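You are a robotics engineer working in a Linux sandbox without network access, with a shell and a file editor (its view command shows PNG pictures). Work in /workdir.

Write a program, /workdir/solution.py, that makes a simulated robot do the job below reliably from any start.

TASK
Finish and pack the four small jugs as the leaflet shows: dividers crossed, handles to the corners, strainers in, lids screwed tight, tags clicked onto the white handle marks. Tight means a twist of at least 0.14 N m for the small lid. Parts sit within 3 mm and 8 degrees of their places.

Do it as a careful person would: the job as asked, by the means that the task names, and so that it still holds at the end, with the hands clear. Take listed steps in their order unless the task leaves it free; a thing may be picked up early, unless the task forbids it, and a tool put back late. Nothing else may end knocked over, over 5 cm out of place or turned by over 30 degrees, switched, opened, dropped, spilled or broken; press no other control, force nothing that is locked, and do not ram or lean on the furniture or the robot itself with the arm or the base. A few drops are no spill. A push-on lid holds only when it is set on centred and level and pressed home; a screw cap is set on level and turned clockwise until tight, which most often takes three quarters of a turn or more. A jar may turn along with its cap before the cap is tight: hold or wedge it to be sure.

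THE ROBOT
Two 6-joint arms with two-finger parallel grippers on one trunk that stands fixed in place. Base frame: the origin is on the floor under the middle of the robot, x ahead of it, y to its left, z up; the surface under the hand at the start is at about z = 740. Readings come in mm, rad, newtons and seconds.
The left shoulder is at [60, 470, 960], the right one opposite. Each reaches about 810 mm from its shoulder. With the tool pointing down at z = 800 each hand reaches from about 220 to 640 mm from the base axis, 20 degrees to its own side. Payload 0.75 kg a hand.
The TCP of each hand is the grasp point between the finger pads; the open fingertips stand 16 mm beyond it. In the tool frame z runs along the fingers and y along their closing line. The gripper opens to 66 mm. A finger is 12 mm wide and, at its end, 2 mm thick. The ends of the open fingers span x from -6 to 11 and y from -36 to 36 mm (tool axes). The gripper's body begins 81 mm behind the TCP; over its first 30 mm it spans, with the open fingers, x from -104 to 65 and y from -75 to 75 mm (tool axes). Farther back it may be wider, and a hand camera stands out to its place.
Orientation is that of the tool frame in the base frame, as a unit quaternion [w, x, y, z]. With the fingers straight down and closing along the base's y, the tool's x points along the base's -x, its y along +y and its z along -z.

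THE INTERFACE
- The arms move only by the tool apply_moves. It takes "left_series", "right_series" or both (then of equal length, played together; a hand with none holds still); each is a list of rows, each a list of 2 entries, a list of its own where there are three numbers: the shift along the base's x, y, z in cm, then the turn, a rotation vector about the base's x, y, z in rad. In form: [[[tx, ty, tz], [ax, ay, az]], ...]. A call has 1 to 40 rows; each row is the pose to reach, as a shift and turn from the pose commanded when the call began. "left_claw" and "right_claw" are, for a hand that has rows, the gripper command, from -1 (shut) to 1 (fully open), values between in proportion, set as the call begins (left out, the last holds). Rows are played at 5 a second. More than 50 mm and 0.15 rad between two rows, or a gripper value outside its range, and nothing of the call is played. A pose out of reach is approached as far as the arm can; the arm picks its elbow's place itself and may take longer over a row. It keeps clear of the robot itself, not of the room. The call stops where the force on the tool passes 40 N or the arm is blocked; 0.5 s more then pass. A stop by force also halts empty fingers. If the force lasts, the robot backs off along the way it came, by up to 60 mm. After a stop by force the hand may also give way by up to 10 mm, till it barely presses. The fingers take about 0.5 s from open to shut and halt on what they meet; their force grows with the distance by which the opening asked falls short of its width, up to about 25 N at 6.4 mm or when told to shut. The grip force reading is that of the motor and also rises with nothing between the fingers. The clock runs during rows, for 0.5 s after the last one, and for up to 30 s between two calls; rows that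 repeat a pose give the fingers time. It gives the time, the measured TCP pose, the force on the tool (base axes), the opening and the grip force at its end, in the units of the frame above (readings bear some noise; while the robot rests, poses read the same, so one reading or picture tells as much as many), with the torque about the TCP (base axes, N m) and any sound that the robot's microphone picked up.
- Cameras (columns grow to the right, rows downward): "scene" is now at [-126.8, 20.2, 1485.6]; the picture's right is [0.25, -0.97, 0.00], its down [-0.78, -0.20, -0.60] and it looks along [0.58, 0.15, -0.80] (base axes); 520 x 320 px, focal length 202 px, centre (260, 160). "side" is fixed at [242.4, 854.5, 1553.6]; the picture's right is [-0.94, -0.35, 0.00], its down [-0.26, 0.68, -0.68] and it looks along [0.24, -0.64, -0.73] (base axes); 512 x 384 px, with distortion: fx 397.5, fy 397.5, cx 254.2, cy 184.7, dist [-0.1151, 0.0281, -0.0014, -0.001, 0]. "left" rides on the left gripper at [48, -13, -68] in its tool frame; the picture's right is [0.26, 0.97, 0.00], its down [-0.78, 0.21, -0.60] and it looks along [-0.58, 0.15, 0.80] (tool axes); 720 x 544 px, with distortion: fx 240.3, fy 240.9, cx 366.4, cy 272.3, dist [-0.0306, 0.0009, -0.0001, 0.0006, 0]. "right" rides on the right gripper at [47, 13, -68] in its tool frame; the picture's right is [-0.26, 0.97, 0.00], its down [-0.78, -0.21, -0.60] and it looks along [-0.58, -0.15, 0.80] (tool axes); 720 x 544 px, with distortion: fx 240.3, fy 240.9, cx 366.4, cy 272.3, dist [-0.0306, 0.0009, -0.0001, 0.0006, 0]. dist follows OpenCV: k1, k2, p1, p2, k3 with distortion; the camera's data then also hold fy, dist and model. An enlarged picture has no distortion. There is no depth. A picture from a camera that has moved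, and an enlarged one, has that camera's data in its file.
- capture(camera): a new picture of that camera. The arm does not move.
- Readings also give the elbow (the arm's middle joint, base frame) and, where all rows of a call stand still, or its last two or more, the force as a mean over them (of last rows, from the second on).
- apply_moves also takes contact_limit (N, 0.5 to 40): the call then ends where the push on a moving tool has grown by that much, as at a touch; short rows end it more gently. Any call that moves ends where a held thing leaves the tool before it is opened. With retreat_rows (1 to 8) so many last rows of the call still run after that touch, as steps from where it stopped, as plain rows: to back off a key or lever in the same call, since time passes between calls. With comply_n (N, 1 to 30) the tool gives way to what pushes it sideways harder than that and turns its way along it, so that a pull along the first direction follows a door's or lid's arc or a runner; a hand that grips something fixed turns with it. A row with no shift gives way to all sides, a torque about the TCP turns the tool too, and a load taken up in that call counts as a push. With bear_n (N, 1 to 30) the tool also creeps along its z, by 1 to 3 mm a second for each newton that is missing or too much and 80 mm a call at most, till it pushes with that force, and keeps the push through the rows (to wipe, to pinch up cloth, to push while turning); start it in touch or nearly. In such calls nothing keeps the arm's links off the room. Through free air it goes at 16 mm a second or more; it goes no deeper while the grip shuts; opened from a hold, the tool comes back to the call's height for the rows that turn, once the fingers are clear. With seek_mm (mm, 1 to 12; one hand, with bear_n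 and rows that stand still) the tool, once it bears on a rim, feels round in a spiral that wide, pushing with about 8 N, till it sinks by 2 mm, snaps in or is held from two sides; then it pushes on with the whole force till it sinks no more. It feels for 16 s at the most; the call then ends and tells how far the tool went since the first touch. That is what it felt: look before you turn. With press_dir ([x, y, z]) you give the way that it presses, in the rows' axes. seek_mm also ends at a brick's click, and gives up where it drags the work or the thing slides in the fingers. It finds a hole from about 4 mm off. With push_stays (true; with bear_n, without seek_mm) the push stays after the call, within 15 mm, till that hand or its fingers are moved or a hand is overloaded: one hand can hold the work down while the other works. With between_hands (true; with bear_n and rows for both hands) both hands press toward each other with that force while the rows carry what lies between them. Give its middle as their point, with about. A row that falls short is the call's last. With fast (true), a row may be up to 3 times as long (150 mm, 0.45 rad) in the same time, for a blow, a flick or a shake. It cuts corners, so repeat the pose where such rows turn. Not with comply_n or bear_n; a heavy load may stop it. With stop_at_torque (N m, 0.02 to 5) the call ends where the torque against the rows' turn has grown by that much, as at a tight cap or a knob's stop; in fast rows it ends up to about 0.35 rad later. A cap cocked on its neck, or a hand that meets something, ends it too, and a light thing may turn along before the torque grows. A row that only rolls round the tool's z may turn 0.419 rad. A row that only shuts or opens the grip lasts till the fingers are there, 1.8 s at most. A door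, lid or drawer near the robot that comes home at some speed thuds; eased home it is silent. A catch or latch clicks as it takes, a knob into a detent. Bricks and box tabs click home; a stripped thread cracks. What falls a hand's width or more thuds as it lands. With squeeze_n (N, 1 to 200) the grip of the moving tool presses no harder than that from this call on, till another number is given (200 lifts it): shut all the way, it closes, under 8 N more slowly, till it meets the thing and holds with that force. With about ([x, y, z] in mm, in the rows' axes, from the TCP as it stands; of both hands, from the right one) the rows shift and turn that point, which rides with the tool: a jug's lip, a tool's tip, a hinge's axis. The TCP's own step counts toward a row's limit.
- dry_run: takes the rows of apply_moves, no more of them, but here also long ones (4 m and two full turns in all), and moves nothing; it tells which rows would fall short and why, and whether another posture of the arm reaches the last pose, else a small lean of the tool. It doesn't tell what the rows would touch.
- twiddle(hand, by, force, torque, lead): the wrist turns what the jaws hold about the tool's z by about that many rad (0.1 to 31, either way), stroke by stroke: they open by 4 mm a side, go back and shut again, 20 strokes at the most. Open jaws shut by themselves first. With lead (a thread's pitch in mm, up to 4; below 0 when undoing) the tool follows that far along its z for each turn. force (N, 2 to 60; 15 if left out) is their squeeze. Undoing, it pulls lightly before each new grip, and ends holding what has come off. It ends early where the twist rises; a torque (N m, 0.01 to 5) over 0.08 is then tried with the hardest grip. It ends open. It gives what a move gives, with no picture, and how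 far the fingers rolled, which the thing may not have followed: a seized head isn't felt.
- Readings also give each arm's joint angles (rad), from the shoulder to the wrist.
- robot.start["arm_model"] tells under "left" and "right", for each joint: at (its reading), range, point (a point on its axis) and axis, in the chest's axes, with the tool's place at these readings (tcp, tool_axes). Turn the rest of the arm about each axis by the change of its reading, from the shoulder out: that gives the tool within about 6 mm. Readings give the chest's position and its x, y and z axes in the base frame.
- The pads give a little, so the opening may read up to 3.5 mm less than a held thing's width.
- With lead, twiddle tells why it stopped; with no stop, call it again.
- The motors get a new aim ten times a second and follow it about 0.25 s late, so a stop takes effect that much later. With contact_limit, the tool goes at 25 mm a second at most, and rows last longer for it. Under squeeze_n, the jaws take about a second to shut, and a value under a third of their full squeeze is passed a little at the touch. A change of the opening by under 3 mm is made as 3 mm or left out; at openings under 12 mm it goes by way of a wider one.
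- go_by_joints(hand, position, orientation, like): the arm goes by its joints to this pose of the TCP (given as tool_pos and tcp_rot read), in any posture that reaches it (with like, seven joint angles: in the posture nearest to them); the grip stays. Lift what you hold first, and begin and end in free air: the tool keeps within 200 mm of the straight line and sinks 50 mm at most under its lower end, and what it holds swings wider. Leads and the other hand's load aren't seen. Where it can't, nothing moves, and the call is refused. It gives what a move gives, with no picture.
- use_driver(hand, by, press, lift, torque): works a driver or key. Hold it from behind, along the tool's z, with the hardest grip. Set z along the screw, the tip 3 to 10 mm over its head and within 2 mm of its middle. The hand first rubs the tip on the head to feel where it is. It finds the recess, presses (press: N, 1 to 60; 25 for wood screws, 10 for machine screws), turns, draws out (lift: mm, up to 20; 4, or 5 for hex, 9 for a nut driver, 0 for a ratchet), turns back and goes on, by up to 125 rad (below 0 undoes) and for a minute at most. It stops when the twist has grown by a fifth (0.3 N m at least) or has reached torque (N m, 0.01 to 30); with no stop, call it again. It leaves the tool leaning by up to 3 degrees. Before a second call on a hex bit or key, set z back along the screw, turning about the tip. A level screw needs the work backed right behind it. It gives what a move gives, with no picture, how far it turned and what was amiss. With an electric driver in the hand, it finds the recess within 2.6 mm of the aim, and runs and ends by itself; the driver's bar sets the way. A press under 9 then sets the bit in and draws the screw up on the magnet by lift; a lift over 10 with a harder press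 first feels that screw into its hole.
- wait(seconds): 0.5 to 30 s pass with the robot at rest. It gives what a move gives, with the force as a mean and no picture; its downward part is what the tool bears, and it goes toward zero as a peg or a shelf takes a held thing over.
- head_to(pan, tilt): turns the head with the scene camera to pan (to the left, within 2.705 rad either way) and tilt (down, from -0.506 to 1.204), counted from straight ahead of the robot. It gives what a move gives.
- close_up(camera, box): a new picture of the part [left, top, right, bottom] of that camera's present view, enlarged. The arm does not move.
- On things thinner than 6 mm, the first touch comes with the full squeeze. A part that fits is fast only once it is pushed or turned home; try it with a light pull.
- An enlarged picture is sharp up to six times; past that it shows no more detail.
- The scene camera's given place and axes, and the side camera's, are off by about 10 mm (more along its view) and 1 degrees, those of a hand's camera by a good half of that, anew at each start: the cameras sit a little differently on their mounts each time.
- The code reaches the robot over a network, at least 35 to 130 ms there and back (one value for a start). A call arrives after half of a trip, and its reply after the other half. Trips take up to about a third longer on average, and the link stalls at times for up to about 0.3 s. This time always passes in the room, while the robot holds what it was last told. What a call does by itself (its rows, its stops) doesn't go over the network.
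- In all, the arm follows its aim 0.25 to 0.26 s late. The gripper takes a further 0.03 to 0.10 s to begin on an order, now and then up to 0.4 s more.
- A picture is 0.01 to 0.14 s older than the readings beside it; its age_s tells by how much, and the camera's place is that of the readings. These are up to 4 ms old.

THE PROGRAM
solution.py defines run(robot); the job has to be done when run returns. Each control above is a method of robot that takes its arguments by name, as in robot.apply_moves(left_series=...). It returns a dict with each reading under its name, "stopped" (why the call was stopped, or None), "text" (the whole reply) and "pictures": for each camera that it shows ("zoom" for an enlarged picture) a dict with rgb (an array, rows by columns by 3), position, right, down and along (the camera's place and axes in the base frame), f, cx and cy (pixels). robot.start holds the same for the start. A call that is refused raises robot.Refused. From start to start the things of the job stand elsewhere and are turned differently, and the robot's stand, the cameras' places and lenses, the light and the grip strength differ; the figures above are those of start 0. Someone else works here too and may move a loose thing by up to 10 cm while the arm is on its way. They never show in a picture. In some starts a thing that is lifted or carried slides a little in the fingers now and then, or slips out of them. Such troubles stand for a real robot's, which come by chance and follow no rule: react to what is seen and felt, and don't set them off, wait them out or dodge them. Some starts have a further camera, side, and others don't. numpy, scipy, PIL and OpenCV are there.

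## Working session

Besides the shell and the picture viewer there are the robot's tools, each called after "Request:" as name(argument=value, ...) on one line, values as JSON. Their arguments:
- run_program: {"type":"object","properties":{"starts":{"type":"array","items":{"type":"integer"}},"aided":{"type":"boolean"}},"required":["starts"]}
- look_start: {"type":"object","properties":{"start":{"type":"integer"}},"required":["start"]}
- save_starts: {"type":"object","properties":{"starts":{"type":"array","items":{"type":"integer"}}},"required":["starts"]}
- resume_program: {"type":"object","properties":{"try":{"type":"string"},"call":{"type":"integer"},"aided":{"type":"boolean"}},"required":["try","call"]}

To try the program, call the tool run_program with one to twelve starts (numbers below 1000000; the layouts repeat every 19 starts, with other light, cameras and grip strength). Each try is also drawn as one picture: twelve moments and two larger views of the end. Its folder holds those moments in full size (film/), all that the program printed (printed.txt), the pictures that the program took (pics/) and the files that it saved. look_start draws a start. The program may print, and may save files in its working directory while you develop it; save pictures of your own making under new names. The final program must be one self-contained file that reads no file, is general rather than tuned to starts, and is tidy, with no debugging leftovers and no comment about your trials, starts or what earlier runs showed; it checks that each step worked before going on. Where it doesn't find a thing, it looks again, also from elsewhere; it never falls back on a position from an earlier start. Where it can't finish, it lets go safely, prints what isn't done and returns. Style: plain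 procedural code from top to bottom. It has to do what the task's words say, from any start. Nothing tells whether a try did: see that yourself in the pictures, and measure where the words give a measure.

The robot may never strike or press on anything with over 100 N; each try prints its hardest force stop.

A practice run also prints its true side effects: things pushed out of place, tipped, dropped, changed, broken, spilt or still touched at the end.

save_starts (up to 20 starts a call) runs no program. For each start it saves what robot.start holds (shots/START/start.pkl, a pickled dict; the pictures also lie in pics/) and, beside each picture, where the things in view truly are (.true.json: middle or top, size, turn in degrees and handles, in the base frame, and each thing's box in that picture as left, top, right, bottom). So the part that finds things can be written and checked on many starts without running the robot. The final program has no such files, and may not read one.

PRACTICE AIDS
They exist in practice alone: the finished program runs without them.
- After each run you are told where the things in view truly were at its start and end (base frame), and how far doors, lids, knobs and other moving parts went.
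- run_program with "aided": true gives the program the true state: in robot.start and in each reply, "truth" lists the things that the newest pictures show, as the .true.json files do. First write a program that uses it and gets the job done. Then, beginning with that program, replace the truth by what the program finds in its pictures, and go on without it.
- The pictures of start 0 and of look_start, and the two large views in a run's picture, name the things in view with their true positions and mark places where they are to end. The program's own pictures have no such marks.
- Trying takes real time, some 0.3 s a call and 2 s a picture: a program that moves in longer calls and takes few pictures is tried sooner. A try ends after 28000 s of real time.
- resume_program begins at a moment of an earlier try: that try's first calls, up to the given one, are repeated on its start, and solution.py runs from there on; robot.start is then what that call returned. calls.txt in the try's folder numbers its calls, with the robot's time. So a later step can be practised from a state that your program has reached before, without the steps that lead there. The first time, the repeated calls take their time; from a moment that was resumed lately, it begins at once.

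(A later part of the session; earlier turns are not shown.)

```bash
cd /workdir; cat src/30_edges.py src/40_shapes.py
```

```text
# ---------------------------------------------------------------- fitting outlines to pictures

# For each kind of edge, the ways in which the colour inside may differ from that outside.
BRIGHTER, YELLOWER, GREYER = (0.58, 0.58, 0.58), (0.15, 0.65, -0.75), (-0.75, 0.45, 0.48)
DARKER, REDDER, BLUER = (-0.58, -0.58, -0.58), (0.8, -0.45, -0.4), (-0.1, -0.6, 0.8)
EDGE_KINDS = {"dark": (DARKER, DARKER), "bright": (BRIGHTER, BRIGHTER), "card": (YELLOWER, YELLOWER),
              "card top": (BRIGHTER, YELLOWER), "grey": (GREYER, GREYER), "grey top": (BRIGHTER, GREYER),
              "pink": ((0.8, 0.4, 0.45), BLUER), "red": (REDDER, REDDER), "any": (BRIGHTER, DARKER),
              "yellow": ((0.5, 0.35, -0.8), YELLOWER), "clip": ((0.5, 0.35, -0.8), (0.1, -0.1, -0.99))}


def edge(points, along, outward, kind):
    """Rows of an outline: point, direction, the way out of the thing, and the two colour steps."""
    points = np.atleast_2d(points)
    return np.column_stack([np.broadcast_to(part, points.shape)
                            for part in (points, along, outward, *EDGE_KINDS[kind])])


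def segment(start, end, outward, kind, spacing):
    start, end = np.array(start, float), np.array(end, float)
    count = max(1, int(round(np.linalg.norm(end - start) / spacing)))
    return edge(start + np.outer((np.arange(count) + 0.5) / count, end - start), unit(end - start), outward, kind)


def polygon(corners, kind, spacing, outward=1):
    """The edges of a level face whose corners go round anticlockwise."""
    corners = np.array(corners, float)
    return np.concatenate([segment(a, b, outward * unit(np.cross(b - a, UP)), kind, spacing)
                           for a, b in zip(corners, np.roll(corners, -1, 0))])


def rectangle(x, y, z):
    return [(x[0], y[0], z), (x[1], y[0], z), (x[1], y[1], z), (x[0], y[1], z)]


def radial(degrees):
    angles = np.radians(np.atleast_1d(degrees))
    return np.column_stack([np.cos(angles), np.sin(angles), 0 * angles])


def circle(radius, z, degrees, kind, outward=(1, 0)):
    """Points of a level circle; outward is given as its radial and upward part."""
    out = radial(degrees)
    return edge(radius * out + z * UP, np.cross(UP, out), outward[0] * out + outward[1] * UP, kind)


def flanks(profile, eye, kind, spacing):
    """The two side outlines of a turned shape, given as (z, radius) pairs."""
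    profile = np.array(profile, float)
    z = np.arange(profile[0, 0] + spacing / 2, profile[-1, 0], spacing)
    radius = np.interp(z, *profile.T)
    slope = (np.interp(z + 1, *profile.T) - np.interp(z - 1, *profile.T)) / 2
    cosine = (radius + slope * (eye[2] - z)) / max(np.hypot(*eye[:2]), 1e-3)
    shown = np.abs(cosine) < 0.97
    z, radius, slope = z[shown, None], radius[shown, None], slope[shown, None]
    rows = []
    for side in (1, -1):
        out = radial(np.degrees(np.arctan2(eye[1], eye[0]) + side * np.arccos(cosine[shown])))
        points, normal = radius * out + z * UP, out - slope * UP
        rows.append(edge(points, unit(np.cross(normal, points - eye)), normal, kind))
    return np.concatenate(rows)


def moved(pose, rows):
    return np.column_stack([carry(pose, rows[:, :3]), rows[:, 3:6] @ pose[:3, :3].T,
                            rows[:, 6:9] @ pose[:3, :3].T, rows[:, 9:]])


def hull(points):
    """A convex solid: its planes, the corners of its faces, and the middle and radius of a ball round it."""
    skin = ConvexHull(np.array(points, float))
    middle = (skin.min_bound + skin.max_bound) / 2
    return (np.unique(skin.equations.round(4), axis=0), skin.points[skin.simplices], middle,
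            np.linalg.norm(skin.points - middle, axis=1).max())


def dotted(solids, spacing):
    """Points all over the surfaces of solids."""
    faces = np.concatenate([solid[1] for solid in solids])
    dots = [faces.reshape(-1, 3)]
    for face in faces:
        count = int(1.5 * np.linalg.norm(face - np.roll(face, 1, 0), axis=1).max() / spacing) + 1
        a, b = np.array(np.triu_indices(count + 1)) / count
        dots.append(np.c_[a, b - a, 1 - b] @ face)
    dots = np.concatenate(dots)
    return dots[np.unique((dots / spacing).round() @ (1, 1e3, 1e6), return_index=True)[1]]


def box(low, high):
    return hull(list(itertools.product(*zip(low, high))))


def turned(*profile, angles=range(0, 360, 20)):
    """A convex solid with a profile of (z, radius) pairs."""
    return hull(np.concatenate([radius * radial(angles) + z * UP for z, radius in profile]))


def blocked(solids, pose, eye, points, grown):
    """Which lines of sight meet one of the solids, these being grown by so many mm."""
    eye, way = carry(inverse(pose), eye), (points - eye) @ pose[:3, :3]
    length = np.sqrt(np.einsum("ij,ij->i", way, way))
    hit = np.zeros(len(points), bool)
    for planes, _, middle, radius in solids:
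        near = (way @ (middle - eye) / length) ** 2 > (middle - eye) @ (middle - eye) - (radius + 2) ** 2
        if near.any():
            closing = planes[:, :3] @ way[near].T + 1e-9
            crossing = (grown - planes[:, :3] @ eye - planes[:, 3])[:, None] / closing
            enter = np.where(closing < 0, crossing, 0).max(0)
            hit[near] |= enter < np.minimum(np.where(closing > 0, crossing, 1).min(0), 1 - 0.5 / length[near])
    return hit


def holder(thing):
    return next((hand for hand in HANDS if world[hand]["held"] is thing), None)


def pose_in(view, thing):
    """Where a thing was when the picture was taken; a held thing rides with its hand."""
    return view["tools"][holder(thing)] @ thing["grasp"] if holder(thing) else thing["pose"]


def in_sight(view, thing, pose, points):
    """Which points of a thing are in the picture, and hidden neither by things nor by the fingers."""
    eye = view["pose"][:3, 3]
    pixels = project(view, points)
    shown = ((pixels > 4) & (pixels < view["size"] - 5)).all(1)
    if thing["kind"] == "fingers":
        return shown
    for other in world["things"]:
        if other is not thing:
            shown &= ~blocked(SOLIDS[other["kind"]], pose_in(view, other), eye, points, -0.3)
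    for hand in HANDS:
        for solids, place in hand_solids(view["tools"][hand], view["gaps"][hand], hand != view["camera"]):
            shown &= ~blocked(solids, place, eye, points, 0.5)
    return shown & ~blocked(SOLIDS[thing["kind"]], pose, eye, points, -0.8)


def drawn(view, thing, pose):
    """The part of a thing's outline that shows in a view, in its own frame; a jug's includes its tight lid."""
    eye = carry(inverse(pose), view["pose"][:3, 3])
    rows = finger_outline(view["gaps"][view["camera"]]) if thing["kind"] == "fingers" else OUTLINES[thing["kind"]](eye)
    rows = rows[in_sight(view, thing, pose, carry(pose, rows[:, :3]))]
    for lid in world["things"]:
        if lid["on"] is thing and lid.get("tight"):
            seat = inverse(thing["pose"]) @ lid["pose"]
            top = drawn(view, lid, pose @ seat)
            rows = np.r_[rows, moved(seat, top[(top[:, 0] > -30) & (top[:, 2] >= CAP_TOP)])]
    return rows


def in_picture(view, rows):
    """Pixels of an outline, and the directions in the picture that lead out of the thing."""
    pixels = project(view, rows[:, :3])
    along = unit(project(view, rows[:, :3] + 0.2 * rows[:, 3:6]) - pixels)
    across = along[:, ::-1] * [1, -1]
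    outward = project(view, rows[:, :3] + 0.2 * rows[:, 6:9]) - pixels
    return pixels, across * np.where((across * outward).sum(1, keepdims=True) < 0, -1, 1)


def colour_slopes(view, blur):
    """How the colours change to the right and downward, relative to the brightness around."""
    if view.get("blur") != blur:
        rgb = view["rgb"].astype(np.float32)
        level = cv2.GaussianBlur(rgb.mean(2), (0, 0), 6 + 2 * blur)[..., None] + 40
        rgb = cv2.GaussianBlur(rgb, (0, 0), blur)
        view["slopes"] = [cv2.Sobel(rgb, -1, dx, 1 - dx) * ((0.6 + blur) / 4) / level for dx in (1, 0)]
        view["blur"] = blur
    return view["slopes"]


def slopes_at(view, pixels, blur):
    where = np.nan_to_num(pixels, nan=-9).astype(np.float32)
    return [cv2.remap(slope, where, None, cv2.INTER_LINEAR) for slope in colour_slopes(view, blur)]


def edge_strength(view, pixels, across, rows, blur):
    """For pixels (outline point, trial, 2), the size of a colour step of the right kind and direction."""
    right, down = slopes_at(view, pixels, blur)
    x, y = across[..., :1].astype(np.float32), across[..., 1:].astype(np.float32)
    step, sideways = -(right * x + down * y), right * y - down * x
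    size = np.sqrt((step ** 2).sum(-1))
    kind = (step @ rows[:, 9:].reshape(-1, 2, 3).transpose(0, 2, 1).astype(np.float32)).max(-1)
    straight = size ** 2 / (size ** 2 + (sideways ** 2).sum(-1) + 1e-5)
    return size, np.clip(5 * (kind / (size + 1e-4) - 0.1), 0, 1) * straight ** 2


def nearest_edges(view, rows, reach):
    """For each outline point, how far out (pixels) the best fitting edge lies, and how sure that is."""
    pixels, across = in_picture(view, rows)
    offsets = np.arange(-np.ceil(reach) - 1, np.ceil(reach) + 1.1, 0.5)
    trials = pixels[:, None] + offsets[:, None] * across[:, None]
    size, fitting = edge_strength(view, trials, across[:, None], rows, 0.8)
    peak = (size[:, 2:-2] >= size[:, 1:-3]) & (size[:, 2:-2] > size[:, 3:-1])
    sure = (fitting * np.clip((size - 0.02) / (size + 0.05), 0, 1))[:, 2:-2] * peak
    best = (sure * np.exp(-(offsets[2:-2] / reach) ** 2)).argmax(1)
    each = np.arange(len(rows))
    before, at, after = (size[each, best + k] for k in (0, 2, 4))
    finer = np.clip(0.5 * (before - after) / np.minimum(before - 2 * at + after, -1e-6), -0.5, 0.5)
    return pixels, across, offsets[best + 2] + finer, sure[each, best]


def fit(views, thing, spread, reach=4.0):
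    """Fits a thing's pose to the edges in the views.

    spread: how unsure its shift (mm) and turn (degrees) are; reach: how far to look for edges (mm).
    Gives the nudge, its information matrix and the share of the outline that was found
    (for a loose divider, that of its ends if it is less).
    """
    prior = np.diag(np.array(spread, float) ** -2)
    nudge = np.zeros(6)
    for part in (1, 1, 0.7, 0.5, 0.35, 0.25, 0.2, 0.2):
        matches = []
        for view in views:
            pose = nudged(pose_in(view, thing), nudge)
            rows = drawn(view, thing, pose)
            if len(rows) > 3:
                away = np.linalg.norm(carry(pose, rows[:, :3]) - view["pose"][:3, 3], axis=1)
                scale = view["focus"][0] / np.median(away)
                near = max(reach * part * scale, 1.5, 0.6 * scale)
                pixels, across, offset, sure = nearest_edges(view, moved(pose, rows), near)
                trials = [project(view, carry(nudged(pose, 0.1 * one), rows[:, :3])) for one in np.eye(6)]
                slope = np.nan_to_num(np.column_stack([((trial - pixels) * across).sum(1) / 0.1 for trial in trials]))
                sizes = np.full((len(rows), 2), (near, max(0.5, 0.25 * scale)))
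                matches.append(np.column_stack([slope, offset, sure, sizes, np.abs(rows[:, 3]) < 0.5]))
        if not matches:
            return np.zeros(6), 0 * prior, 0.0
        slope, (offset, sure, near, noise, crosswise) = np.concatenate(matches)[:, :6], np.concatenate(matches)[:, 6:].T
        change = np.zeros(6)
        for narrowing in (1, 0.6, 0.4, 0.4):
            weight = 0.3 * sure / noise ** 2 / (1 + ((offset - slope @ change) / (narrowing * near)) ** 2) ** 2
            information = slope.T * weight @ slope
            change = np.linalg.solve(information + prior, slope.T @ (weight * offset) - prior @ nudge)
        nudge += change
    found = (sure > 0.15) & (np.abs(offset - slope @ change) < 0.7 * near)
    trace("fit", thing["kind"], [v.get("n") for v in views], nudge, "sd", np.sqrt(np.diag(np.linalg.inv(information + prior))), "found %d/%d" % (found.sum(), len(found)))  # DBG
    share = found.sum() / max(len(found), 15)
    if "divider" in thing["kind"] and thing["on"] is None and not holder(thing):
        share = min(share, found @ crosswise / max(crosswise.sum(), 10))
    return nudge, information, share


def scores(view, thing, pose, shifts, blur):
    """How well the outline fits when the pose is shifted by each of the shifts."""
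    rows = moved(pose, drawn(view, thing, pose))
    if len(rows) < 8:
        return np.zeros(len(shifts))
    rows = rows[::len(rows) // 100 + 1]
    across = in_picture(view, rows)[1]
    size, fitting = edge_strength(view, project(view, rows[:, None, :3] + shifts), across[:, None], rows, blur)
    return (fitting * size / (size + 0.12)).sum(0) / max(len(rows), 20)


def search(views, thing, reach, yaws=(0,), step=1.5):
    """The nudge within reach (mm) and the given turns that fits a thing's outline best, and its score."""
    grid = np.arange(-np.ceil(reach / step), np.ceil(reach / step) + 1) * step
    shifts = np.array([(x, y, 0) for x in grid for y in grid if np.hypot(x, y) <= reach + step / 2])
    best = (np.zeros(6), -1.0)
    for yaw in yaws:
        total = 0
        for view in views:
            pose = pose_in(view, thing) @ turn("z", yaw)
            scale = view["focus"][0] / np.linalg.norm(pose[:3, 3] - view["pose"][:3, 3])
            total = total + scores(view, thing, pose, shifts, max(0.8, round(0.4 * step * scale)))
        total = total / len(views) * (1 - 0.1 * (shifts ** 2).sum(1) / reach ** 2)
        if total.max() > best[1]:
            best = (np.r_[shifts[total.argmax()], 0, 0, yaw], total.max())
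    trace("search", thing["kind"], best[0], float(best[1]))  # DBG
    return best


# ---------------------------------------------------------------- shapes

TIP = 16.0                      # the fingertips' z in the tool's frame
PAD_BACK, PAD_FRONT = -1.55, 8.4
PAD = (PAD_BACK + PAD_FRONT) / 2


def finger_section(depth):
    """The corners of the left finger at a depth behind its tip, with the fingers shut."""
    return [(x, y, TIP - depth) for x in (PAD_BACK - 0.356 * depth, PAD_FRONT + 0.2 * depth)
            for y in (0.1 * depth, 1.9 + 0.443 * depth)]


FINGER_CORNERS = (finger_section(0) + finger_section(62),
                  finger_section(34) + finger_section(62)
                  + [(x, y, z) for x, z in ((26, -32), (26, -48), (20, -81), (-22, -81)) for y in (7, 32)])
FINGER = {side: [hull(np.array(corners) * (1, side, 1)) for corners in FINGER_CORNERS] for side in (1, -1)}
HAND_BODY = (((-35, -75, -111), (35, 75, -81)), ((-104, -25, -135), (-35, 25, -85)), ((30, -28, -90), (68, 28, -56)),
             ((-45, -45, -230), (45, 45, -111)))
BODY = [box(*corners) for corners in HAND_BODY]


def hand_solids(pose, opening, whole):
    return [(FINGER[side], pose @ shift(y=side * opening / 2)) for side in (1, -1)] + [(BODY, pose)] * whole


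def finger_outline(opening):
    rows = []
    for side in (1, -1):
        near, far, farther = ((np.array(finger_section(depth)) + (0, opening / 2, 0)) * (1, side, 1)
                              for depth in (0, 28, 50))
        rows += [segment(near[3], far[3], (0.3, side, 0.3), "dark", 2),
                 segment(near[0], farther[0], (-1, -side, 0), "dark", 3),
                 segment(near[0], near[2], (0, -side, 1), "dark", 1.5)]
    return np.concatenate(rows)


def facing(eye, half, step):
    """Angles round a turned shape on the side toward the eye."""
    return np.degrees(np.arctan2(eye[1], eye[0])) + np.arange(-half, half + 1, step)


# Each thing has its origin in the middle of its foot; a tag and the rail have it in the middle of their top.
OUTER, INNER, WALL_TOP, FLOOR = 125.5, 121.5, 100.0, 4.0
CARD_LENGTH, CARD_HEIGHT, CARD_HALF, FLAP = 120.0, 90.0, 1.5, 28.0
RIM, NECK, SEAT, MARK, CELL = 172.3, 157.5, 105.2, (-52.0, 0.0, 169.6), 53.8
JUG_BODY = ((0, 41), (7, 43.4), (30, 44), (50, 43.9), (70, 43.3), (90, 42), (110, 38.9), (132, 31.3))
SPOUT = ((26.5, 13.9), (35, 7.9), (43.6, 0))
CAP_LOW, CAP_TOP, STRAINER_TOP, CLIP = 13.4, 26.0, 54.0, 2.5
LEVER = [(3.9, 5.7, 29.5), (-32, 7.1, 31), (-41, 5.8, 31), (-43.9, 3, 31)]
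LEVER += [(x, -y, z) for x, y, z in LEVER[::-1]]
CLIP_HALF = 3.75                # a clip's edges are rounded, so it looks a little smaller than it is
CLIP_PROFILE = np.array([(10.25, 0), (10.25, -15.1), (8.45, -15.1), (8.45, -CLIP), (-8.45, -CLIP), (-8.45, -20.3),
                         (-10.25, -20.3), (-10.25, 0)])


def carton_outline(eye):
    rows = [polygon(rectangle((-OUTER, OUTER), (-OUTER, OUTER), WALL_TOP), "card top", 7),
            polygon(rectangle((-INNER, INNER), (-INNER, INNER), WALL_TOP), "bright", 7, -1)]
    for out in radial((0, 90, 180, 270)):
        if eye @ out > OUTER + 30:
            along = OUTER * np.cross(UP, out)
            rows.append(segment(OUTER * out - along, OUTER * out + along, -UP, "card", 14))
    return np.concatenate(rows)


def divider_outline(flap, eye):
    """flap: the side (1 or -1) to which the flap at +x is folded; 1 has its slot above, -1 below."""
    rows = []
    for end in (1, -1):
        x, inner, y = end * CARD_LENGTH, end * (CARD_LENGTH - 2 * CARD_HALF), end * flap
        for side in (1, -1):
            rows.append(segment((6 * end, side * CARD_HALF, CARD_HEIGHT), (inner, side * CARD_HALF, CARD_HEIGHT),
                                (0, side, 0), "card top", 5))
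            if side * eye[1] > 20:
                rows.append(segment((6 * end, side * CARD_HALF, 0), (inner, side * CARD_HALF, 0), -UP, "any", 8))
        if flap > 0:
            rows.append(segment((5.5 * end, -1, CARD_HEIGHT), (5.5 * end, 1, CARD_HEIGHT),
                                (-end, 0, 0), "card top", 0.4))
        else:
            near = np.copysign(CARD_HALF, eye[1])
            rows.append(segment((2 * end, near, 8), (2 * end, near, 44), (-end, 0, 0), "bright", 4))
        corners = ((x, -y * CARD_HALF), (x, y * FLAP), (inner, y * FLAP), (inner, y * CARD_HALF))
        for a, b, out in zip(corners, corners[1:], ((end, 0, 0), (0, y, 0), (-end, 0, 0))):
            rows.append(segment((*a, CARD_HEIGHT), (*b, CARD_HEIGHT), out, "card top", 2.5))
        for corner, first, second in zip(corners, ((0, -y), (end, 0), (0, y)), ((end, 0), (0, y), (-end, 0))):
            shows = np.array([first, second]) @ (eye[:2] - corner) > 0
            if shows[0] != shows[1]:
                rows.append(segment((*corner, 3), (*corner, CARD_HEIGHT - 3), (*np.add(first, second), 0), "any", 6))
    return np.concatenate(rows)


def fallen_divider_outline(eye):
    """Either divider on its side, with its origin in its middle; the flap at +x points up."""
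    half, inner = CARD_HEIGHT / 2, CARD_LENGTH - 2 * CARD_HALF
    rows = [segment((-CARD_LENGTH, -half, CARD_HALF), (-CARD_LENGTH, half, CARD_HALF), (-1, 0, 0), "bright", 5),
            polygon(rectangle((inner, CARD_LENGTH), (-half, half), FLAP), "card top", 5)]
    if eye[0] < inner - 20:
        rows.append(segment((inner, -half, CARD_HALF), (inner, half, CARD_HALF), (1, 0, 0), "bright", 5))
    for side in (1, -1):
        y, x = side * half, inner if eye[0] < inner else CARD_LENGTH
        rows += [segment((-CARD_LENGTH, y, CARD_HALF), (inner, y, CARD_HALF), (0, side, 0), "card top", 6),
                 segment((x, y, 4), (x, y, FLAP - 2), (0, side, 0), "any", 3),
                 segment((2 * side, -37, CARD_HALF), (2 * side, -1, CARD_HALF), (-side, 0, 0), "bright", 4)]
    return np.concatenate(rows)


def divider_solids(flap):
    return [box((-CARD_LENGTH, -CARD_HALF, 0), (CARD_LENGTH, CARD_HALF, CARD_HEIGHT))] + [
        box((end * (CARD_LENGTH - 2 * CARD_HALF), 0, 0), (end * CARD_LENGTH, end * flap * FLAP, CARD_HEIGHT))
        for end in (1, -1)]


def jug_outline(eye):
    angles, near = np.arange(0, 360, 8.0), facing(eye, 64, 8)
    rows = [circle(29.3, RIM, angles[(angles > 30) & (angles < 330) & (abs(angles - 180) > 16)], "grey top"),
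            circle(22.8, RIM, angles[5:-4], "bright", (-1, 0)), circle(15.3, NECK, angles[::2], "dark"),
            flanks(((141, 29.5), (169, 29.5)), eye, "grey", 5), flanks(JUG_BODY[1:], eye, "pink", 6),
            circle(30.4, 132.4, near, "pink", (0, 1)), circle(43.4, 7, near, "pink", (0, -1)),
            polygon(rectangle((-56.5, -47.4), (-6.35, 6.35), MARK[2]), "bright", 3)]
    for side in (1, -1):
        rows += [segment((a[0], a[1] * side, RIM), (b[0], b[1] * side, RIM), (0.6, 0.8 * side, 0), "grey top", 2)
                 for a, b in zip(SPOUT, SPOUT[1:])]
        rows.append(segment((-32, 7 * side, 167), (-64, 7 * side, 167), (0, side, 0), "grey top", 3))
        if abs(eye[1]) < 0.3 * abs(eye[0] + 79):
            rows.append(segment((-79, 7 * side, 65), (-79, 7 * side, 145), (0, side, 0), "grey", 8))
    return np.concatenate(rows)


def lid_outline(eye):
    angles = np.arange(0, 360, 8.0)
    rows = [circle(29.5, CAP_TOP, angles[abs(angles - 180) > 20], "bright"), polygon(LEVER, "grey", 2.5),
            flanks(((CAP_LOW + 1, 29.5), (CAP_TOP - 2, 29.5)), eye, "red", 3),
            flanks(((1, 22.2), (12, 22.2)), eye, "grey", 3)]
    if eye[2] < np.hypot(*eye[:2]):
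        rows.append(circle(29.5, CAP_LOW, facing(eye, 64, 8), "red", (0, -1)))
    return np.concatenate(rows)


def strainer_outline(eye):
    angles = np.arange(0, 360, 10.0)
    return np.concatenate([circle(21.2, STRAINER_TOP, angles, "any"), circle(12.7, STRAINER_TOP, angles[::2], "any"),
                           flanks(((4, 13.8), (46, 13.8)), eye, "grey", 3)])


def tag_outline(eye):
    """The edges that stand against what lies behind the tag; from afar, the disc counts only if its face shows."""
    rows, ends, near = [], np.roll(CLIP_PROFILE, -1, 0), np.linalg.norm(eye) < 125
    normals, kind = unit((ends - CLIP_PROFILE)[:, ::-1] * (-1, 1)), "clip" if near else "yellow"
    shown = ((eye[1:] - CLIP_PROFILE) * normals).sum(1) > 0
    for k, (a, b) in enumerate(zip(CLIP_PROFILE, ends)):
        for x in (CLIP_HALF, -CLIP_HALF):
            if (eye[0] / x > 1) != shown[k]:
                rows.append(segment((x, *a), (x, *b), (x / CLIP_HALF, *normals[k]), kind, 1.2))
        if shown[k] != shown[k - 1] and a[1] != -CLIP:
            rows.append(segment((-CLIP_HALF, *a), (CLIP_HALF, *a), (0, *(normals[k] + normals[k - 1])), kind, 1.2))
    if near or eye[1] < -30:
        out = radial(np.arange(110, 431, 10))[:, (0, 2, 1)]
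        for y, side in ((-10.4, -1), (-8.5, 1)):
            rim = edge(18 * out + (0, y, -37.1), np.cross(out, (0, 1, 0)), out + (0, side, 0), "any")
            rows.append(rim[(((eye - rim[:, :3]) * out).sum(1) > 0) != (side * (eye[1] - y) > 0)])
    return np.concatenate(rows)


def rail_outline(eye):
    return polygon(rectangle((-123, 123), (-7, 7), 0), "grey top", 5)


OUTLINES = {"carton": carton_outline, "divider": lambda eye: divider_outline(1, eye),
            "cross divider": lambda eye: divider_outline(-1, eye), "jug": jug_outline, "lid": lid_outline,
            "strainer": strainer_outline, "tag": tag_outline, "rail": rail_outline,
            "fallen divider": fallen_divider_outline}
# The pose of a thing in the frame that it has as a fallen one.
ON_ITS_SIDE = {"divider": turn("x", 90) @ shift(z=-CARD_HEIGHT / 2),
               "cross divider": turn("x", -90) @ shift(z=-CARD_HEIGHT / 2)}
WALL = list(itertools.product((INNER, OUTER), (-OUTER, OUTER), (0, WALL_TOP)))
SOLIDS = {"carton": [hull(carry(turn("z", angle), WALL)) for angle in (0, 90, 180, 270)],
          "divider": divider_solids(1), "cross divider": divider_solids(-1),
          "fallen divider": [hull(carry(ON_ITS_SIDE["divider"], solid[1].reshape(-1, 3))) for solid in divider_solids(1)],
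          "jug": [turned(*JUG_BODY[1::2], (0, 42)), turned((132, 29.5), (156, 29.5)),
                  box((-84, -7, 58), (-74.5, 7, 152)),
                  hull([(x, y, z) for x, z in ((-28, 169), (-65, 169), (-79, 162), (-84, 150), (-28, 152))
                        for y in (7, -7)]),
                  hull([(44, 0, RIM), (26, 13, RIM), (26, -13, RIM), (28, 0, 152)])]
                 + [turned((156, 26), (156, 29.3), (RIM, 26), (RIM, 29.3), angles=(a, a + 20, a + 40))
                    for a in range(0, 360, 40)],
          "lid": [turned((0, 22.2), (CAP_LOW, 22.2)), turned((CAP_LOW, 29.5), (CAP_TOP, 29.5)),
                  box((-43.9, -6, 27), (3.9, 6, 30.5))],
          "strainer": [turned((0, 12), (3, 13.8), (52, 13.8)), turned((52.3, 21.2), (STRAINER_TOP, 21.2))],
          "tag": [box((-3.9, -10.5, -CLIP), (3.9, 10.5, 0)), box((-3.9, -10.5, -20.3), (3.9, -8.45, 0)),
                  box((-3.9, 8.45, -15.1), (3.9, 10.5, 0)),
                  hull([(18 * x, y, 18 * z - 37.1) for x, z, _ in radial(range(0, 360, 30)) for y in (-10.4, -8.5)])],
          "rail": [box((-123, -7, -9), (123, 7, -3))]
                  + [box((110 * end, -9, -66), (128 * end, 9, -9)) for end in (1, -1)]}
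# The height of each kind's top face above its origin, and of its origin above the table at the start.
TOPS = {"carton": (WALL_TOP, 0), "divider": (CARD_HEIGHT, 0), "cross divider": (CARD_HEIGHT, 0), "jug": (RIM, 0),
        "lid": (CAP_TOP, 0), "strainer": (STRAINER_TOP, 0), "tag": (0, 68.0), "rail": (0, 68.0 - CLIP),
        "fallen divider": (CARD_HALF, FLAP / 2)}
```

```bash
cd /workdir; cat src/45_find.py src/50_calibrate.py src/55_space.py src/58_locate.py
```

```text
# ---------------------------------------------------------------- finding things

def top_outline(kind):
    """The level edges at the top of a thing."""
    rows = OUTLINES[kind](1000 * UP)
    rows = rows[(np.abs(rows[:, 2] - TOPS[kind][0]) < 6) & (np.abs(rows[:, 5]) < 0.3)]
    return rows[::len(rows) // 90 + 1]


def edge_maps(view, colours, grid, blur):
    """Over a level grid, how well the picture shows an edge of each pair of colours that faces each of 16 ways."""
    pixels = project(view, grid)
    right, down = slopes_at(view, pixels, blur)
    by_x, by_y = (np.nan_to_num(np.gradient(pixels, axis=axis)).astype(np.float32) for axis in (0, 1))
    both = np.einsum("ijk,ijk->ij", right, right) + np.einsum("ijk,ijk->ij", down, down) + 1e-5
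    maps = np.zeros((len(colours), 16, *both.shape), np.float32)
    for way, (x, y, _) in enumerate(radial(np.arange(8) * 22.5).astype(np.float32)):
        along = unit(x * by_y - y * by_x)
        step = right * along[..., 1:] - down * along[..., :1]
        size = np.sqrt(np.einsum("ijk,ijk->ij", step, step))
        strength = (size ** 2 / both) ** 2 * size / (size + 0.12)
        for k, pair in enumerate(colours.astype(np.float32)):
            first, second = step @ pair[:3] / (size + 1e-4), step @ pair[3:] / (size + 1e-4)
            maps[k, way] = strength * np.clip(5 * np.maximum(first, second) - 0.5, 0, 1)
            maps[k, way + 8] = strength * np.clip(-5 * np.minimum(first, second) - 0.5, 0, 1)
    return maps


def candidates(views, kind, z, low, high, yaws, step=2.0):
    """Poses of a kind with its origin at a height, inside an area, best first with their scores."""
    rows = top_outline(kind)
    border = int(np.linalg.norm(rows[:, :2], axis=1).max() / step) + 2
    xs, ys = (np.arange(a - border * step, b + border * step, step) for a, b in zip(low, high))
    grid = np.stack(np.meshgrid(xs, ys, [z + TOPS[kind][0]], indexing="ij"), -1)[:, :, 0]
    colours, which = np.unique(rows[:, 9:], axis=0, return_inverse=True)
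    total, weight = 0.0, np.full(grid.shape[:2], 0.3, np.float32)
    for view in views:
        coarse = grid[::3, ::3].reshape(-1, 3)
        shown = in_sight(view, {"kind": kind}, shift(z=-999), coarse).reshape(grid[::3, ::3].shape[:2])
        shown = cv2.resize(shown.astype(np.float32), None, fx=3, fy=3)[:len(xs), :len(ys)]
        if shown.mean() > 0.08:
            away = np.linalg.norm(grid - view["pose"][:3, 3], axis=-1)
            trust = shown * np.minimum(1, (view["focus"][0] / away) ** 2).astype(np.float32)
            blur = max(0.8, round(0.4 * step * view["focus"][0] / away[shown > 0].min()))
            total = total + trust * edge_maps(view, colours, grid, blur)
            weight += trust
    if np.ndim(total) == 0:
        return []
    total /= weight
    best = np.zeros((2, len(xs) - 2 * border, len(ys) - 2 * border), np.float32)
    for yaw in yaws:
        placed = moved(turn("z", yaw), rows)
        across = np.cross(placed[:, 3:6], UP)
        across *= np.sign((across * placed[:, 6:9]).sum(1, keepdims=True))
        ways = np.round(np.degrees(np.arctan2(across[:, 1], across[:, 0])) / 22.5).astype(int) % 16
        score = np.zeros_like(best[0])
        for colour, way, (i, j) in zip(which.ravel(), ways, np.round(placed[:, :2] / step).astype(int) + border):
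            score += total[colour, way, i:i + score.shape[0], j:j + score.shape[1]]
        best[1][score > best[0]] = yaw
        best[0] = np.maximum(best[0], score)
    found = []
    for _ in range(8):
        i, j = np.unravel_index(best[0].argmax(), best[0].shape)
        found.append((standing(xs[i + border], ys[j + border], z, best[1, i, j]), best[0, i, j] / len(rows)))
        cv2.circle(best[0], (int(j), int(i)), int(min(border, 40 / step)), 0, -1)
    return found


# ---------------------------------------------------------------- calibration

# Places of the tool (x, y, z, yaw, lean, toward) from which the hand cameras see the table from many sides.
SURVEY = {"left": ((380, 40, 1015, -32, 18, -139), (372, 0, 1000, -26, 25, -98), (420, 200, 1000, 40, 20, 0),
                   (550, 165, 985, 14, 12, -22), (540, 227, 992, -93, 19, 53), (384, 208, 1047, -81, 28, 8),
                   (460, 450, 1000, -22, 24, -90), (524, 495, 1000, -33, 23, -53), (420, 540, 1060, 5, 5, 0)),
          "right": ((331, -132, 944, 41, 6, -22), (411, -73, 941, 79, 11, 13), (506, -135, 922, 8, 29, 121),
                    (521, -153, 905, 72, 17, -38), (510, -284, 1012, 61, 27, 55), (390, -172, 1028, -2, 18, -43))}
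REST = {"left": pointing((260, 520, 1080), 0), "right": pointing((250, -440, 1020), 0)}


def adjust_mount(hand, views):
    """Sets a hand camera's mount so that the fingers are where its pictures show them."""
    fingers, arm = {"kind": "fingers", "pose": np.eye(4)}, world[hand]
    for reach, step in ((18, 1.5), (1.5, 0.5)):
        own = [dict(view, pose=arm["mount"]) for view in views]
        grid = np.arange(-reach, reach + 0.1, step)
        shifts = np.array(list(itertools.product(grid, grid, grid)))
        total = sum(scores(view, fingers, np.eye(4), shifts, 1.6 * step) for view in own)
        arm["mount"] = shift(*-shifts[total.argmax()]) @ arm["mount"]
    own = [dict(view, pose=arm["mount"]) for view in views]
    nudge, information, found = fit(own, fingers, (3, 3, 3, 0.5, 0.5, 0.5), 1.5)
    if found < 0.4:
        raise Trouble("the %s camera does not show its fingers" % hand)
    arm["mount"] = inverse(twist(nudge)) @ arm["mount"]
    return information / len(views)


def calibrate():
    """Measures how the joints' readings and the hand cameras' mounts are off."""
    views, known = [], {}
    for hand in HANDS:
        follow(hand, arc(hand, tool(hand), REST[hand]))
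    for hand in HANDS:
        for k, place in enumerate(SURVEY[hand]):
            follow(hand, arc(hand, tool(hand), pointing(place[:3], *place[3:])), claw=-0.1 if k % 3 == 1 else 1.0)
            views.append(look(hand))
        follow(hand, arc(hand, tool(hand), REST[hand]), claw=1.0)
        views.append(look(hand))
        known[hand] = adjust_mount(hand, [view for view in views if view["camera"] == hand])
    errors, fitting = adjust_arms(views, known)
    if fitting < 200:
        raise Trouble("the hand cameras show too little to measure the arms")
    for hand, error in zip(HANDS, errors):
        world[hand]["zero"] = np.radians(error[:6])
        world[hand]["mount"] = twist(error[6:]) @ world[hand]["mount"]
        trace("mount", hand, between(world[hand]["given mount"], world[hand]["mount"]))  # DBG
    for view in views:
        hand = view["camera"]
        view["tools"][hand] = chain(hand, view["joints"] + world[hand]["zero"])[2]
        view["pose"] = view["tools"][hand] @ world[hand]["mount"]
    return views


# ---------------------------------------------------------------- room to move

DOTS = {kind: dotted(solids, 4) for kind, solids in SOLIDS.items()}
LOAD_DOTS = {kind: dotted(solids, 8) for kind, solids in SOLIDS.items()}
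FINGER_DOTS, BODY_DOTS = dotted(FINGER[1], 5), dotted(BODY, 12)
ROOMY = 30.0


def things(*kinds):
    return [thing for thing in world["things"] if thing["kind"] in kinds]


def rests_on(thing, support):
    return thing is not None and (thing is support or rests_on(thing["on"], support))


def other_hand(hand):
    return HANDS[1 - HANDS.index(hand)]


def hand_dots(hand, pose, opening):
    """Balls (x, y, z, radius) that make up a hand and its forearm."""
    finger = FINGER_DOTS + (0, opening / 2, 0)
    elbow, wrist = chain(hand, joints_for(hand, pose))[0][2:4]
    parts = ((carry(pose, np.r_[finger, finger * (1, -1, 1)]), 0), (carry(pose, BODY_DOTS), 3),
             (np.linspace(elbow, wrist, 12), 40))
    return np.concatenate([np.c_[dots, np.full(len(dots), radius)] for dots, radius in parts])


def obstacles(hand, *skipped):
    """What a hand has to keep clear of: the things that it doesn't hold, and the other hand."""
    dots = [carry(thing["pose"], DOTS[thing["kind"]]) for thing in world["things"]
            if not rests_on(thing, world[hand]["held"]) and not any(thing is one for one in skipped)]
    other = other_hand(hand)
    dots.append(hand_dots(other, tool(other), gap(other))[:, :3])
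    return cKDTree(np.concatenate(dots), balanced_tree=False, compact_nodes=False)


def clearance(tree, balls):
    near = tree.query(balls[:, :3], distance_upper_bound=ROOMY + 40)[0]
    return min(ROOMY, (np.minimum(near, balls[:, 2] - TABLE) - balls[:, 3]).min())


def room(hand, pose, opening, tree):
    """The clearance of a hand at a pose, along with what it holds."""
    balls, held = hand_dots(hand, pose, opening), world[hand]["held"]
    if held:
        dots = carry(pose @ held["grasp"], LOAD_DOTS[held["kind"]])
        balls = np.r_[balls, np.c_[dots, np.zeros(len(dots))]]
    return clearance(tree, balls)


def within_reach(hand, pose, inward=0.0):
    """A pose, drawn toward the shoulder as far as is needed to reach it, if that helps."""
    back = -radial(bearing(hand, carry(pose, (0, 0, -HAND_LENGTH))))[0]
    for distance in np.arange(inward, inward + 200, 4):
        if leeway(hand, shift(*distance * back) @ pose) > 0:
            return shift(*distance * back) @ pose
    return shift(*inward * back) @ pose


def above(hand, pose, height):
    return within_reach(hand, shift(z=height) @ pose)


def clear_above(hand, pose):
    """A pose, raised till the hand and its load have room there."""
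    tree = obstacles(hand)
    for rise in range(0, 240, 15):
        raised = above(hand, pose, rise)
        if room(hand, raised, gap(hand), tree) >= 20:
            break
    return raised


def route(hand, goal, opening):
    """Tool poses that lead to a goal up, across and down, by a short way with 20 mm of room or nearly so."""
    start, tree = tool(hand), obstacles(hand)
    ends = [(pose[:3, 3], room(hand, pose, opening, tree)) for pose in (start, goal)]
    lowest, tightest = min(start[2, 3], goal[2, 3]), min(0, leeway(hand, start), leeway(hand, goal)) - 1
    best, cheapest = None, 25.0
    for inward, rise in sorted(itertools.product((0, 60, 120), (0, 30, 60, 100, 140, 180, 220, 260, 300)), key=sum):
        legs = []
        for pose, step in ((start, 10 if world[hand]["held"] else 25), (goal, 20)):
            height = max(0, lowest + rise - pose[2, 3])
            clear = above(hand, pose, min(height, 50))
            high = within_reach(hand, shift(z=height) @ pose, inward)
            legs.append([pose] + line(pose, clear, step) + line(clear, high, step))
        poses = legs[0][1:] + arc(hand, legs[0][-1], legs[1][-1]) + legs[1][::-1]
        poses = [pose for pose, then in zip(poses, poses[1:]) if np.abs(pose - then).max() > 1e-3] + [goal]
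        joints = np.degrees([joints_for(hand, pose) for pose in [start] + poses])
        if np.abs(np.diff(joints, axis=0)).max() > 40 or min(leeway(hand, pose) for pose in poses) < tightest:
            continue
        cost = detour = (inward + rise) / 60
        for pose in poses[::-1]:
            if cost >= cheapest:
                break
            free = room(hand, pose, opening, tree)
            if free < min([20] + [at_end - 2 + 0.25 * np.linalg.norm(pose[:3, 3] - place) for place, at_end in ends]):
                cost = max(cost, detour + (20 - free) ** 2 / 15 if free > 2.5 else np.inf)
        if cost < cheapest:
            best, cheapest = poses, cost
            chosen = inward, rise, cost - detour  # DBG
    if best is None:
        raise Trouble("the %s hand finds no free way" % hand)
    trace("route", hand, len(best), *chosen, [round(float(free)) for _, free in ends])  # DBG
    return best


def travel(hand, goal, opening=None):
    """Takes the tool to a pose round whatever is in the way, setting the fingers' opening as it goes."""
    world[hand]["bias"] = np.zeros(6)
    if opening is None:
        follow(hand, route(hand, goal, gap(hand)))
    else:
        follow(hand, route(hand, goal, max(opening, gap(hand))), claw=opening / 33 - 1)


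def rest(hand):
    if np.linalg.norm(between(tool(hand), REST[hand])[:3]) > 30:
        travel(hand, REST[hand])


# ---------------------------------------------------------------- keeping track of the things

ROUND = np.arange(0, 360, 10)
# For each kind: how many there are, the turns that are searched, and the least score of a find.
STOCK = {"carton": (1, np.arange(-45, 45, 1), 0.3), "divider": (1, np.arange(-180, 0, 1), 0.3),
         "cross divider": (1, np.arange(-180, 0, 1), 0.3), "jug": (4, ROUND, 0.28), "lid": (4, ROUND, 0.25),
         "strainer": (4, (0,), 0.4), "rail": (1, np.arange(-110, -70, 1), 0.3), "tag": (4, (-90,), 0.22)}
# The ways in which a thing may have slid in the fingers: along the tool's x and z, and swung about its y.
SLIDES = ((0, 0, 0), (0, 6, 0), (0, 12, 0), (0, -6, 0), (7, 0, 0), (-7, 0, 0),
          (0, 0, 8), (0, 0, -8), (0, 0, 16), (0, 0, -16), (0, 0, 24), (0, 0, -24))
WORKTOP = np.array([(260, -400), (780, 740)])
LOOKOUTS = {"left": ((310, 420, 1080, -10, 0, 0), (400, 560, 1060, 20, 5, 20), (560, 560, 1060, 0, 12, 0),
                     (480, 330, 1080, -30, 10, -30), (380, 120, 1020, -50, 15, -50)),
            "right": ((380, -280, 960, 10, 0, 0), (400, -60, 960, 50, 8, 50), (560, -240, 980, 20, 12, 20),
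                      (560, -110, 980, 40, 20, 40))}


def relocate(thing, pose):
    """Gives a thing a new pose; what rests on it goes along."""
    change = pose @ inverse(thing["pose"])
    for other in world["things"]:
        if rests_on(other, thing):
            other["pose"] = twist(untwist(change @ other["pose"]))


def vacant(kind, pose, but=None):
    """Whether the top of a kind at this pose is clear of the other things that are known."""
    top = carry(pose, (0, 0, TOPS[kind][0]))
    return all(np.linalg.norm(carry(thing["pose"], LOAD_DOTS[thing["kind"]]) - top, axis=1).min() > 20
               for thing in world["things"] if thing["kind"] != "rail" and not rests_on(thing, but))


def note(views, kind, pose):
    """Fits a standing thing to the views that show it best, and adds it to the known ones; a divider must fit well."""
    thing = {"kind": kind, "pose": pose, "on": None}
    best = sorted(views, key=lambda view: len(drawn(view, thing, pose)) / np.linalg.norm((view["pose"] - pose)[:3, 3]))
    nudge, _, found = fit(best[-5:], thing, (3, 3, 3, 0.1, 0.1, 3), 4)
    trace("note", kind, pose[:3, 3], float(found))  # DBG
    if found > 0.45 or "divider" not in kind:
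        thing["pose"] = standing(*nudged(pose, nudge)[:3, 3], yaw_of(nudged(pose, nudge)))
        world["things"].append(thing)


def take_stock(views):
    """Finds all things of the job; where some are missing, it looks again from elsewhere."""
    for tries in range(3):
        for kind, (count, yaws, least) in STOCK.items():
            area = WORKTOP
            if kind == "tag":
                area = [rail["pose"][:2, 3] + ((-20, -140), (20, 140)) for rail in things("rail")]
                area = area[0] if area else None
            if len(things(kind)) < count and area is not None:
                found = candidates(views, kind, TABLE + TOPS[kind][1], *area, yaws)
                trace("found", kind, *["(%d %d %d: %.2f)" % (p[0, 3], p[1, 3], yaw_of(p), s) for p, s in found[:count + 2]])  # DBG
                for pose, score in found:
                    if score > least and len(things(kind)) < count and vacant(kind, pose):
                        note(views, kind, pose)
        missing = [kind for kind in STOCK if len(things(kind)) < STOCK[kind][0]]
        if not missing:
            return
        views = []
        for hand in HANDS:
            for place in LOOKOUTS[hand]:
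                lookout = within_reach(hand, pointing(place[:3], *place[3:]), 50 * tries)
                follow(hand, arc(hand, tool(hand), lookout))
                views.append(look(hand))
            follow(hand, arc(hand, tool(hand), REST[hand]))
    raise Trouble("not found: " + ", ".join(missing))


def bounds(thing, pose, margin):
    dots = LOAD_DOTS[thing["kind"]]
    return carry(pose, list(itertools.product(*zip(dots.min(0) - margin, dots.max(0) + margin))))


def put(view, thing, pose):
    """Notes where a view shows a thing."""
    hand = holder(thing)
    if hand:
        thing["grasp"] = inverse(view["tools"][hand]) @ pose
    relocate(thing, pose)


def match(view, thing, reach, yaws):
    """Moves a thing to where a view shows it within reach (mm); gives the share of its outline found, or 0."""
    before, held = pose_in(view, thing), holder(thing)
    pose, best = before, 0.0
    level = {"tag": 1.6, "lid": 1.6, "strainer": 1.6, "rail": 0.05}.get(thing["kind"], 0.8)
    tilting = held or thing.get("fallen")
    spread = (2, 2, 2, 3, 3, 3) if tilting else (3, 3, level, 0.15, 0.15, 3)
    searches = [(1.0, 0, (), 0), (0.92, reach, yaws, 0)]
    searches += [(0.6, reach, yaws, rise) for rise in (-4, 4) if thing["kind"] != "rail"]
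    searches += [(0.84, 2, ROUND, 0)] * (thing["kind"] in ("jug", "lid") and not held and thing["on"] is None)
    for enough, area, turns, rise in searches:
        if best > enough:
            continue
        put(view, thing, pose if turns is ROUND else shift(z=rise) @ before)
        if area:
            put(view, thing, nudged(thing["pose"], search([view], thing, area, turns, 1.5 if area > 4 else 1.0)[0]))
        nudge, _, found = fit([view], thing, spread, 2.5)
        if found > max(best + 0.03, 0.65 if thing["kind"] == "carton" else 0.45):
            pose, best = nudged(thing["pose"], nudge), found
    trace("match", thing["kind"], pose[:3, 3], float(yaw_of(pose)), float(tilt_of(pose)), "by", between(before, pose), "found", float(best), float(found))  # DBG
    put(view, thing, pose if tilting else standing(*pose[:3, 3], yaw_of(pose)))
    return best


def spot(hand, thing, reach=8.0):
    """Takes a close look at a standing thing; tells whether it is near where it was thought to be."""
    yaws = {"jug": range(-16, 17, 4), "lid": range(-12, 13, 6), "strainer": (0,), "tag": (0,)}
    view = look(hand, bounds(thing, thing["pose"], reach))
    return match(view, thing, reach, yaws.get(thing["kind"], (-1.5, -0.7, 0, 0.7, 1.5)))


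def find_fallen(views, divider, area):
    """Searches views for a divider that lies on its side or is perched on other things; tells whether it shows."""
    world["things"] = [thing for thing in world["things"] if thing is not divider]
    tries = []
    for kind, flips in {divider["kind"]: (0,), "fallen divider": (0, 180)}.items():
        finds = [find for view in views for height in range(15, 116, 20)
                 for find in candidates([view], kind, TABLE + height, *area, range(0, 180 * len(flips), 3), 5.0)[:2]]
        tries += [{"kind": kind, "pose": pose @ turn("z", flip), "on": None, "fallen": True}
                  for pose, _ in sorted(finds, key=lambda find: -find[1])[:12 // len(flips)] for flip in flips]
    best, most = {}, 0.6
    for thing in tries:
        first = thing["pose"]  # DBG
        for reach in (24, 24, 12, 6, 3):
            nudge, _, found = fit(views, thing, (8, 8, 10, 8, 8, 4), reach)
            thing["pose"] = nudged(thing["pose"], nudge)
        trace("FALLEN", thing["kind"], first[:3, 3], float(yaw_of(first)), "->", thing["pose"][:3, 3], float(yaw_of(thing["pose"])), float(tilt_of(thing["pose"])), float(found))  # DBG
        if found > most:
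            best, most = thing, found
        if most > 0.78:
            break
    world["things"].append(divider)
    divider.update(best)
    return bool(best)


def find_standing(hand, thing, view, area):
    """Searches a view for a thing that stands somewhere in an area; tells whether a close look shows it there."""
    kind, before = thing["kind"], thing["pose"]
    yaws = (yaw_of(before),) if kind == "tag" else STOCK[kind][1]
    found = candidates([view], kind, TABLE + TOPS[kind][1], *area, yaws)
    trace("found", kind, *["(%d %d %d: %.2f)" % (p[0, 3], p[1, 3], yaw_of(p), s) for p, s in found[:5]])  # DBG
    for pose in [pose for pose, score in found if score > 0.6 * STOCK[kind][2] and vacant(kind, pose, thing)][:2]:
        relocate(thing, pose)
        if spot(hand, thing) > 0.55:
            return True
        relocate(thing, before)
    return False


def find_again(hand, thing):
    """Searches for a thing that has been moved or has fallen over, first from here and then from other places."""
    kind, place, views = thing["kind"], thing["pose"][:3, 3].copy(), []
    for k in range(6):
        if k:
            heading = bearing(hand, place) + (0, 0, 40, -40, 0, 60)[k]
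            over = (place[0], place[1], max(TABLE + sum(TOPS[kind]) + 130 + 15 * k, 960))
            travel(hand, clear_above(hand, pointing(over, heading, 10, heading)))
            if k == 1 and spot(hand, thing):
                return
        views.append(look(hand))
        area = (place[:2] - 130 - 25 * k, place[:2] + 130 + 25 * k)
        if kind in STOCK and find_standing(hand, thing, views[-1], area):
            return
        if "divider" in kind and k >= 3 and find_fallen(views[-4:], thing, area):
            return
    raise Trouble("a %s is not to be found" % kind)


def in_place(hand, thing, within=3.0):
    """Looks for a thing; tells whether it was within so many mm of where it was thought to be."""
    before, fallen = thing["pose"], thing.get("fallen")
    if not spot(hand, thing):
        if holder(thing):
            raise Trouble("the %s is not in the hand" % thing["kind"])
        if thing["on"] is None:
            find_again(hand, thing)
        elif in_place(hand, thing["on"]) and not spot(hand, thing, 16):
            raise Trouble("a %s is not where it was put" % thing["kind"])
    change = between(before, thing["pose"])
    return np.linalg.norm(change[:2]) < within and abs(change[5]) < 2.5 * within and thing.get("fallen") == fallen


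def slid(grasp, x, z, swing):
    pads = shift(PAD, 0, TIP - 4)
    return shift(x, 0, z) @ pads @ turn("y", swing) @ inverse(pads) @ grasp


def check_hold(hand):
    """Measures how the held thing sits in the fingers; tells whether it shows there."""
    thing = world[hand]["held"]
    cameras = HANDS if thing["kind"] == "cross divider" and hand == "left" else (hand,)
    views = [look(camera, bounds(thing, tool(hand) @ thing["grasp"], 8 if camera == hand else 25))
             for camera in cameras]
    before, best, most = thing["grasp"], pose_in(views[0], thing), 0.4
    for slide in SLIDES:
        thing["grasp"] = slid(before, *slide)
        for _ in range(2):
            pose = pose_in(views[0], thing)
            nudge, _, found = fit(views, thing, (2, 2, 2, 3, 3, 3), 3.5)
            put(views[0], thing, nudged(pose, nudge))
        if found > most:
            best, most = thing["pose"], found + 0.08
        if most > 0.75:
            break
    put(views[0], thing, best)
    found = most - 0.08  # DBG
    trace("hold", thing["kind"], "pose", thing["pose"][:3, 3], float(yaw_of(thing["pose"])), "tilt", float(tilt_of(thing["pose"])), "found", float(found))  # DBG
    return most > 0.4
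```

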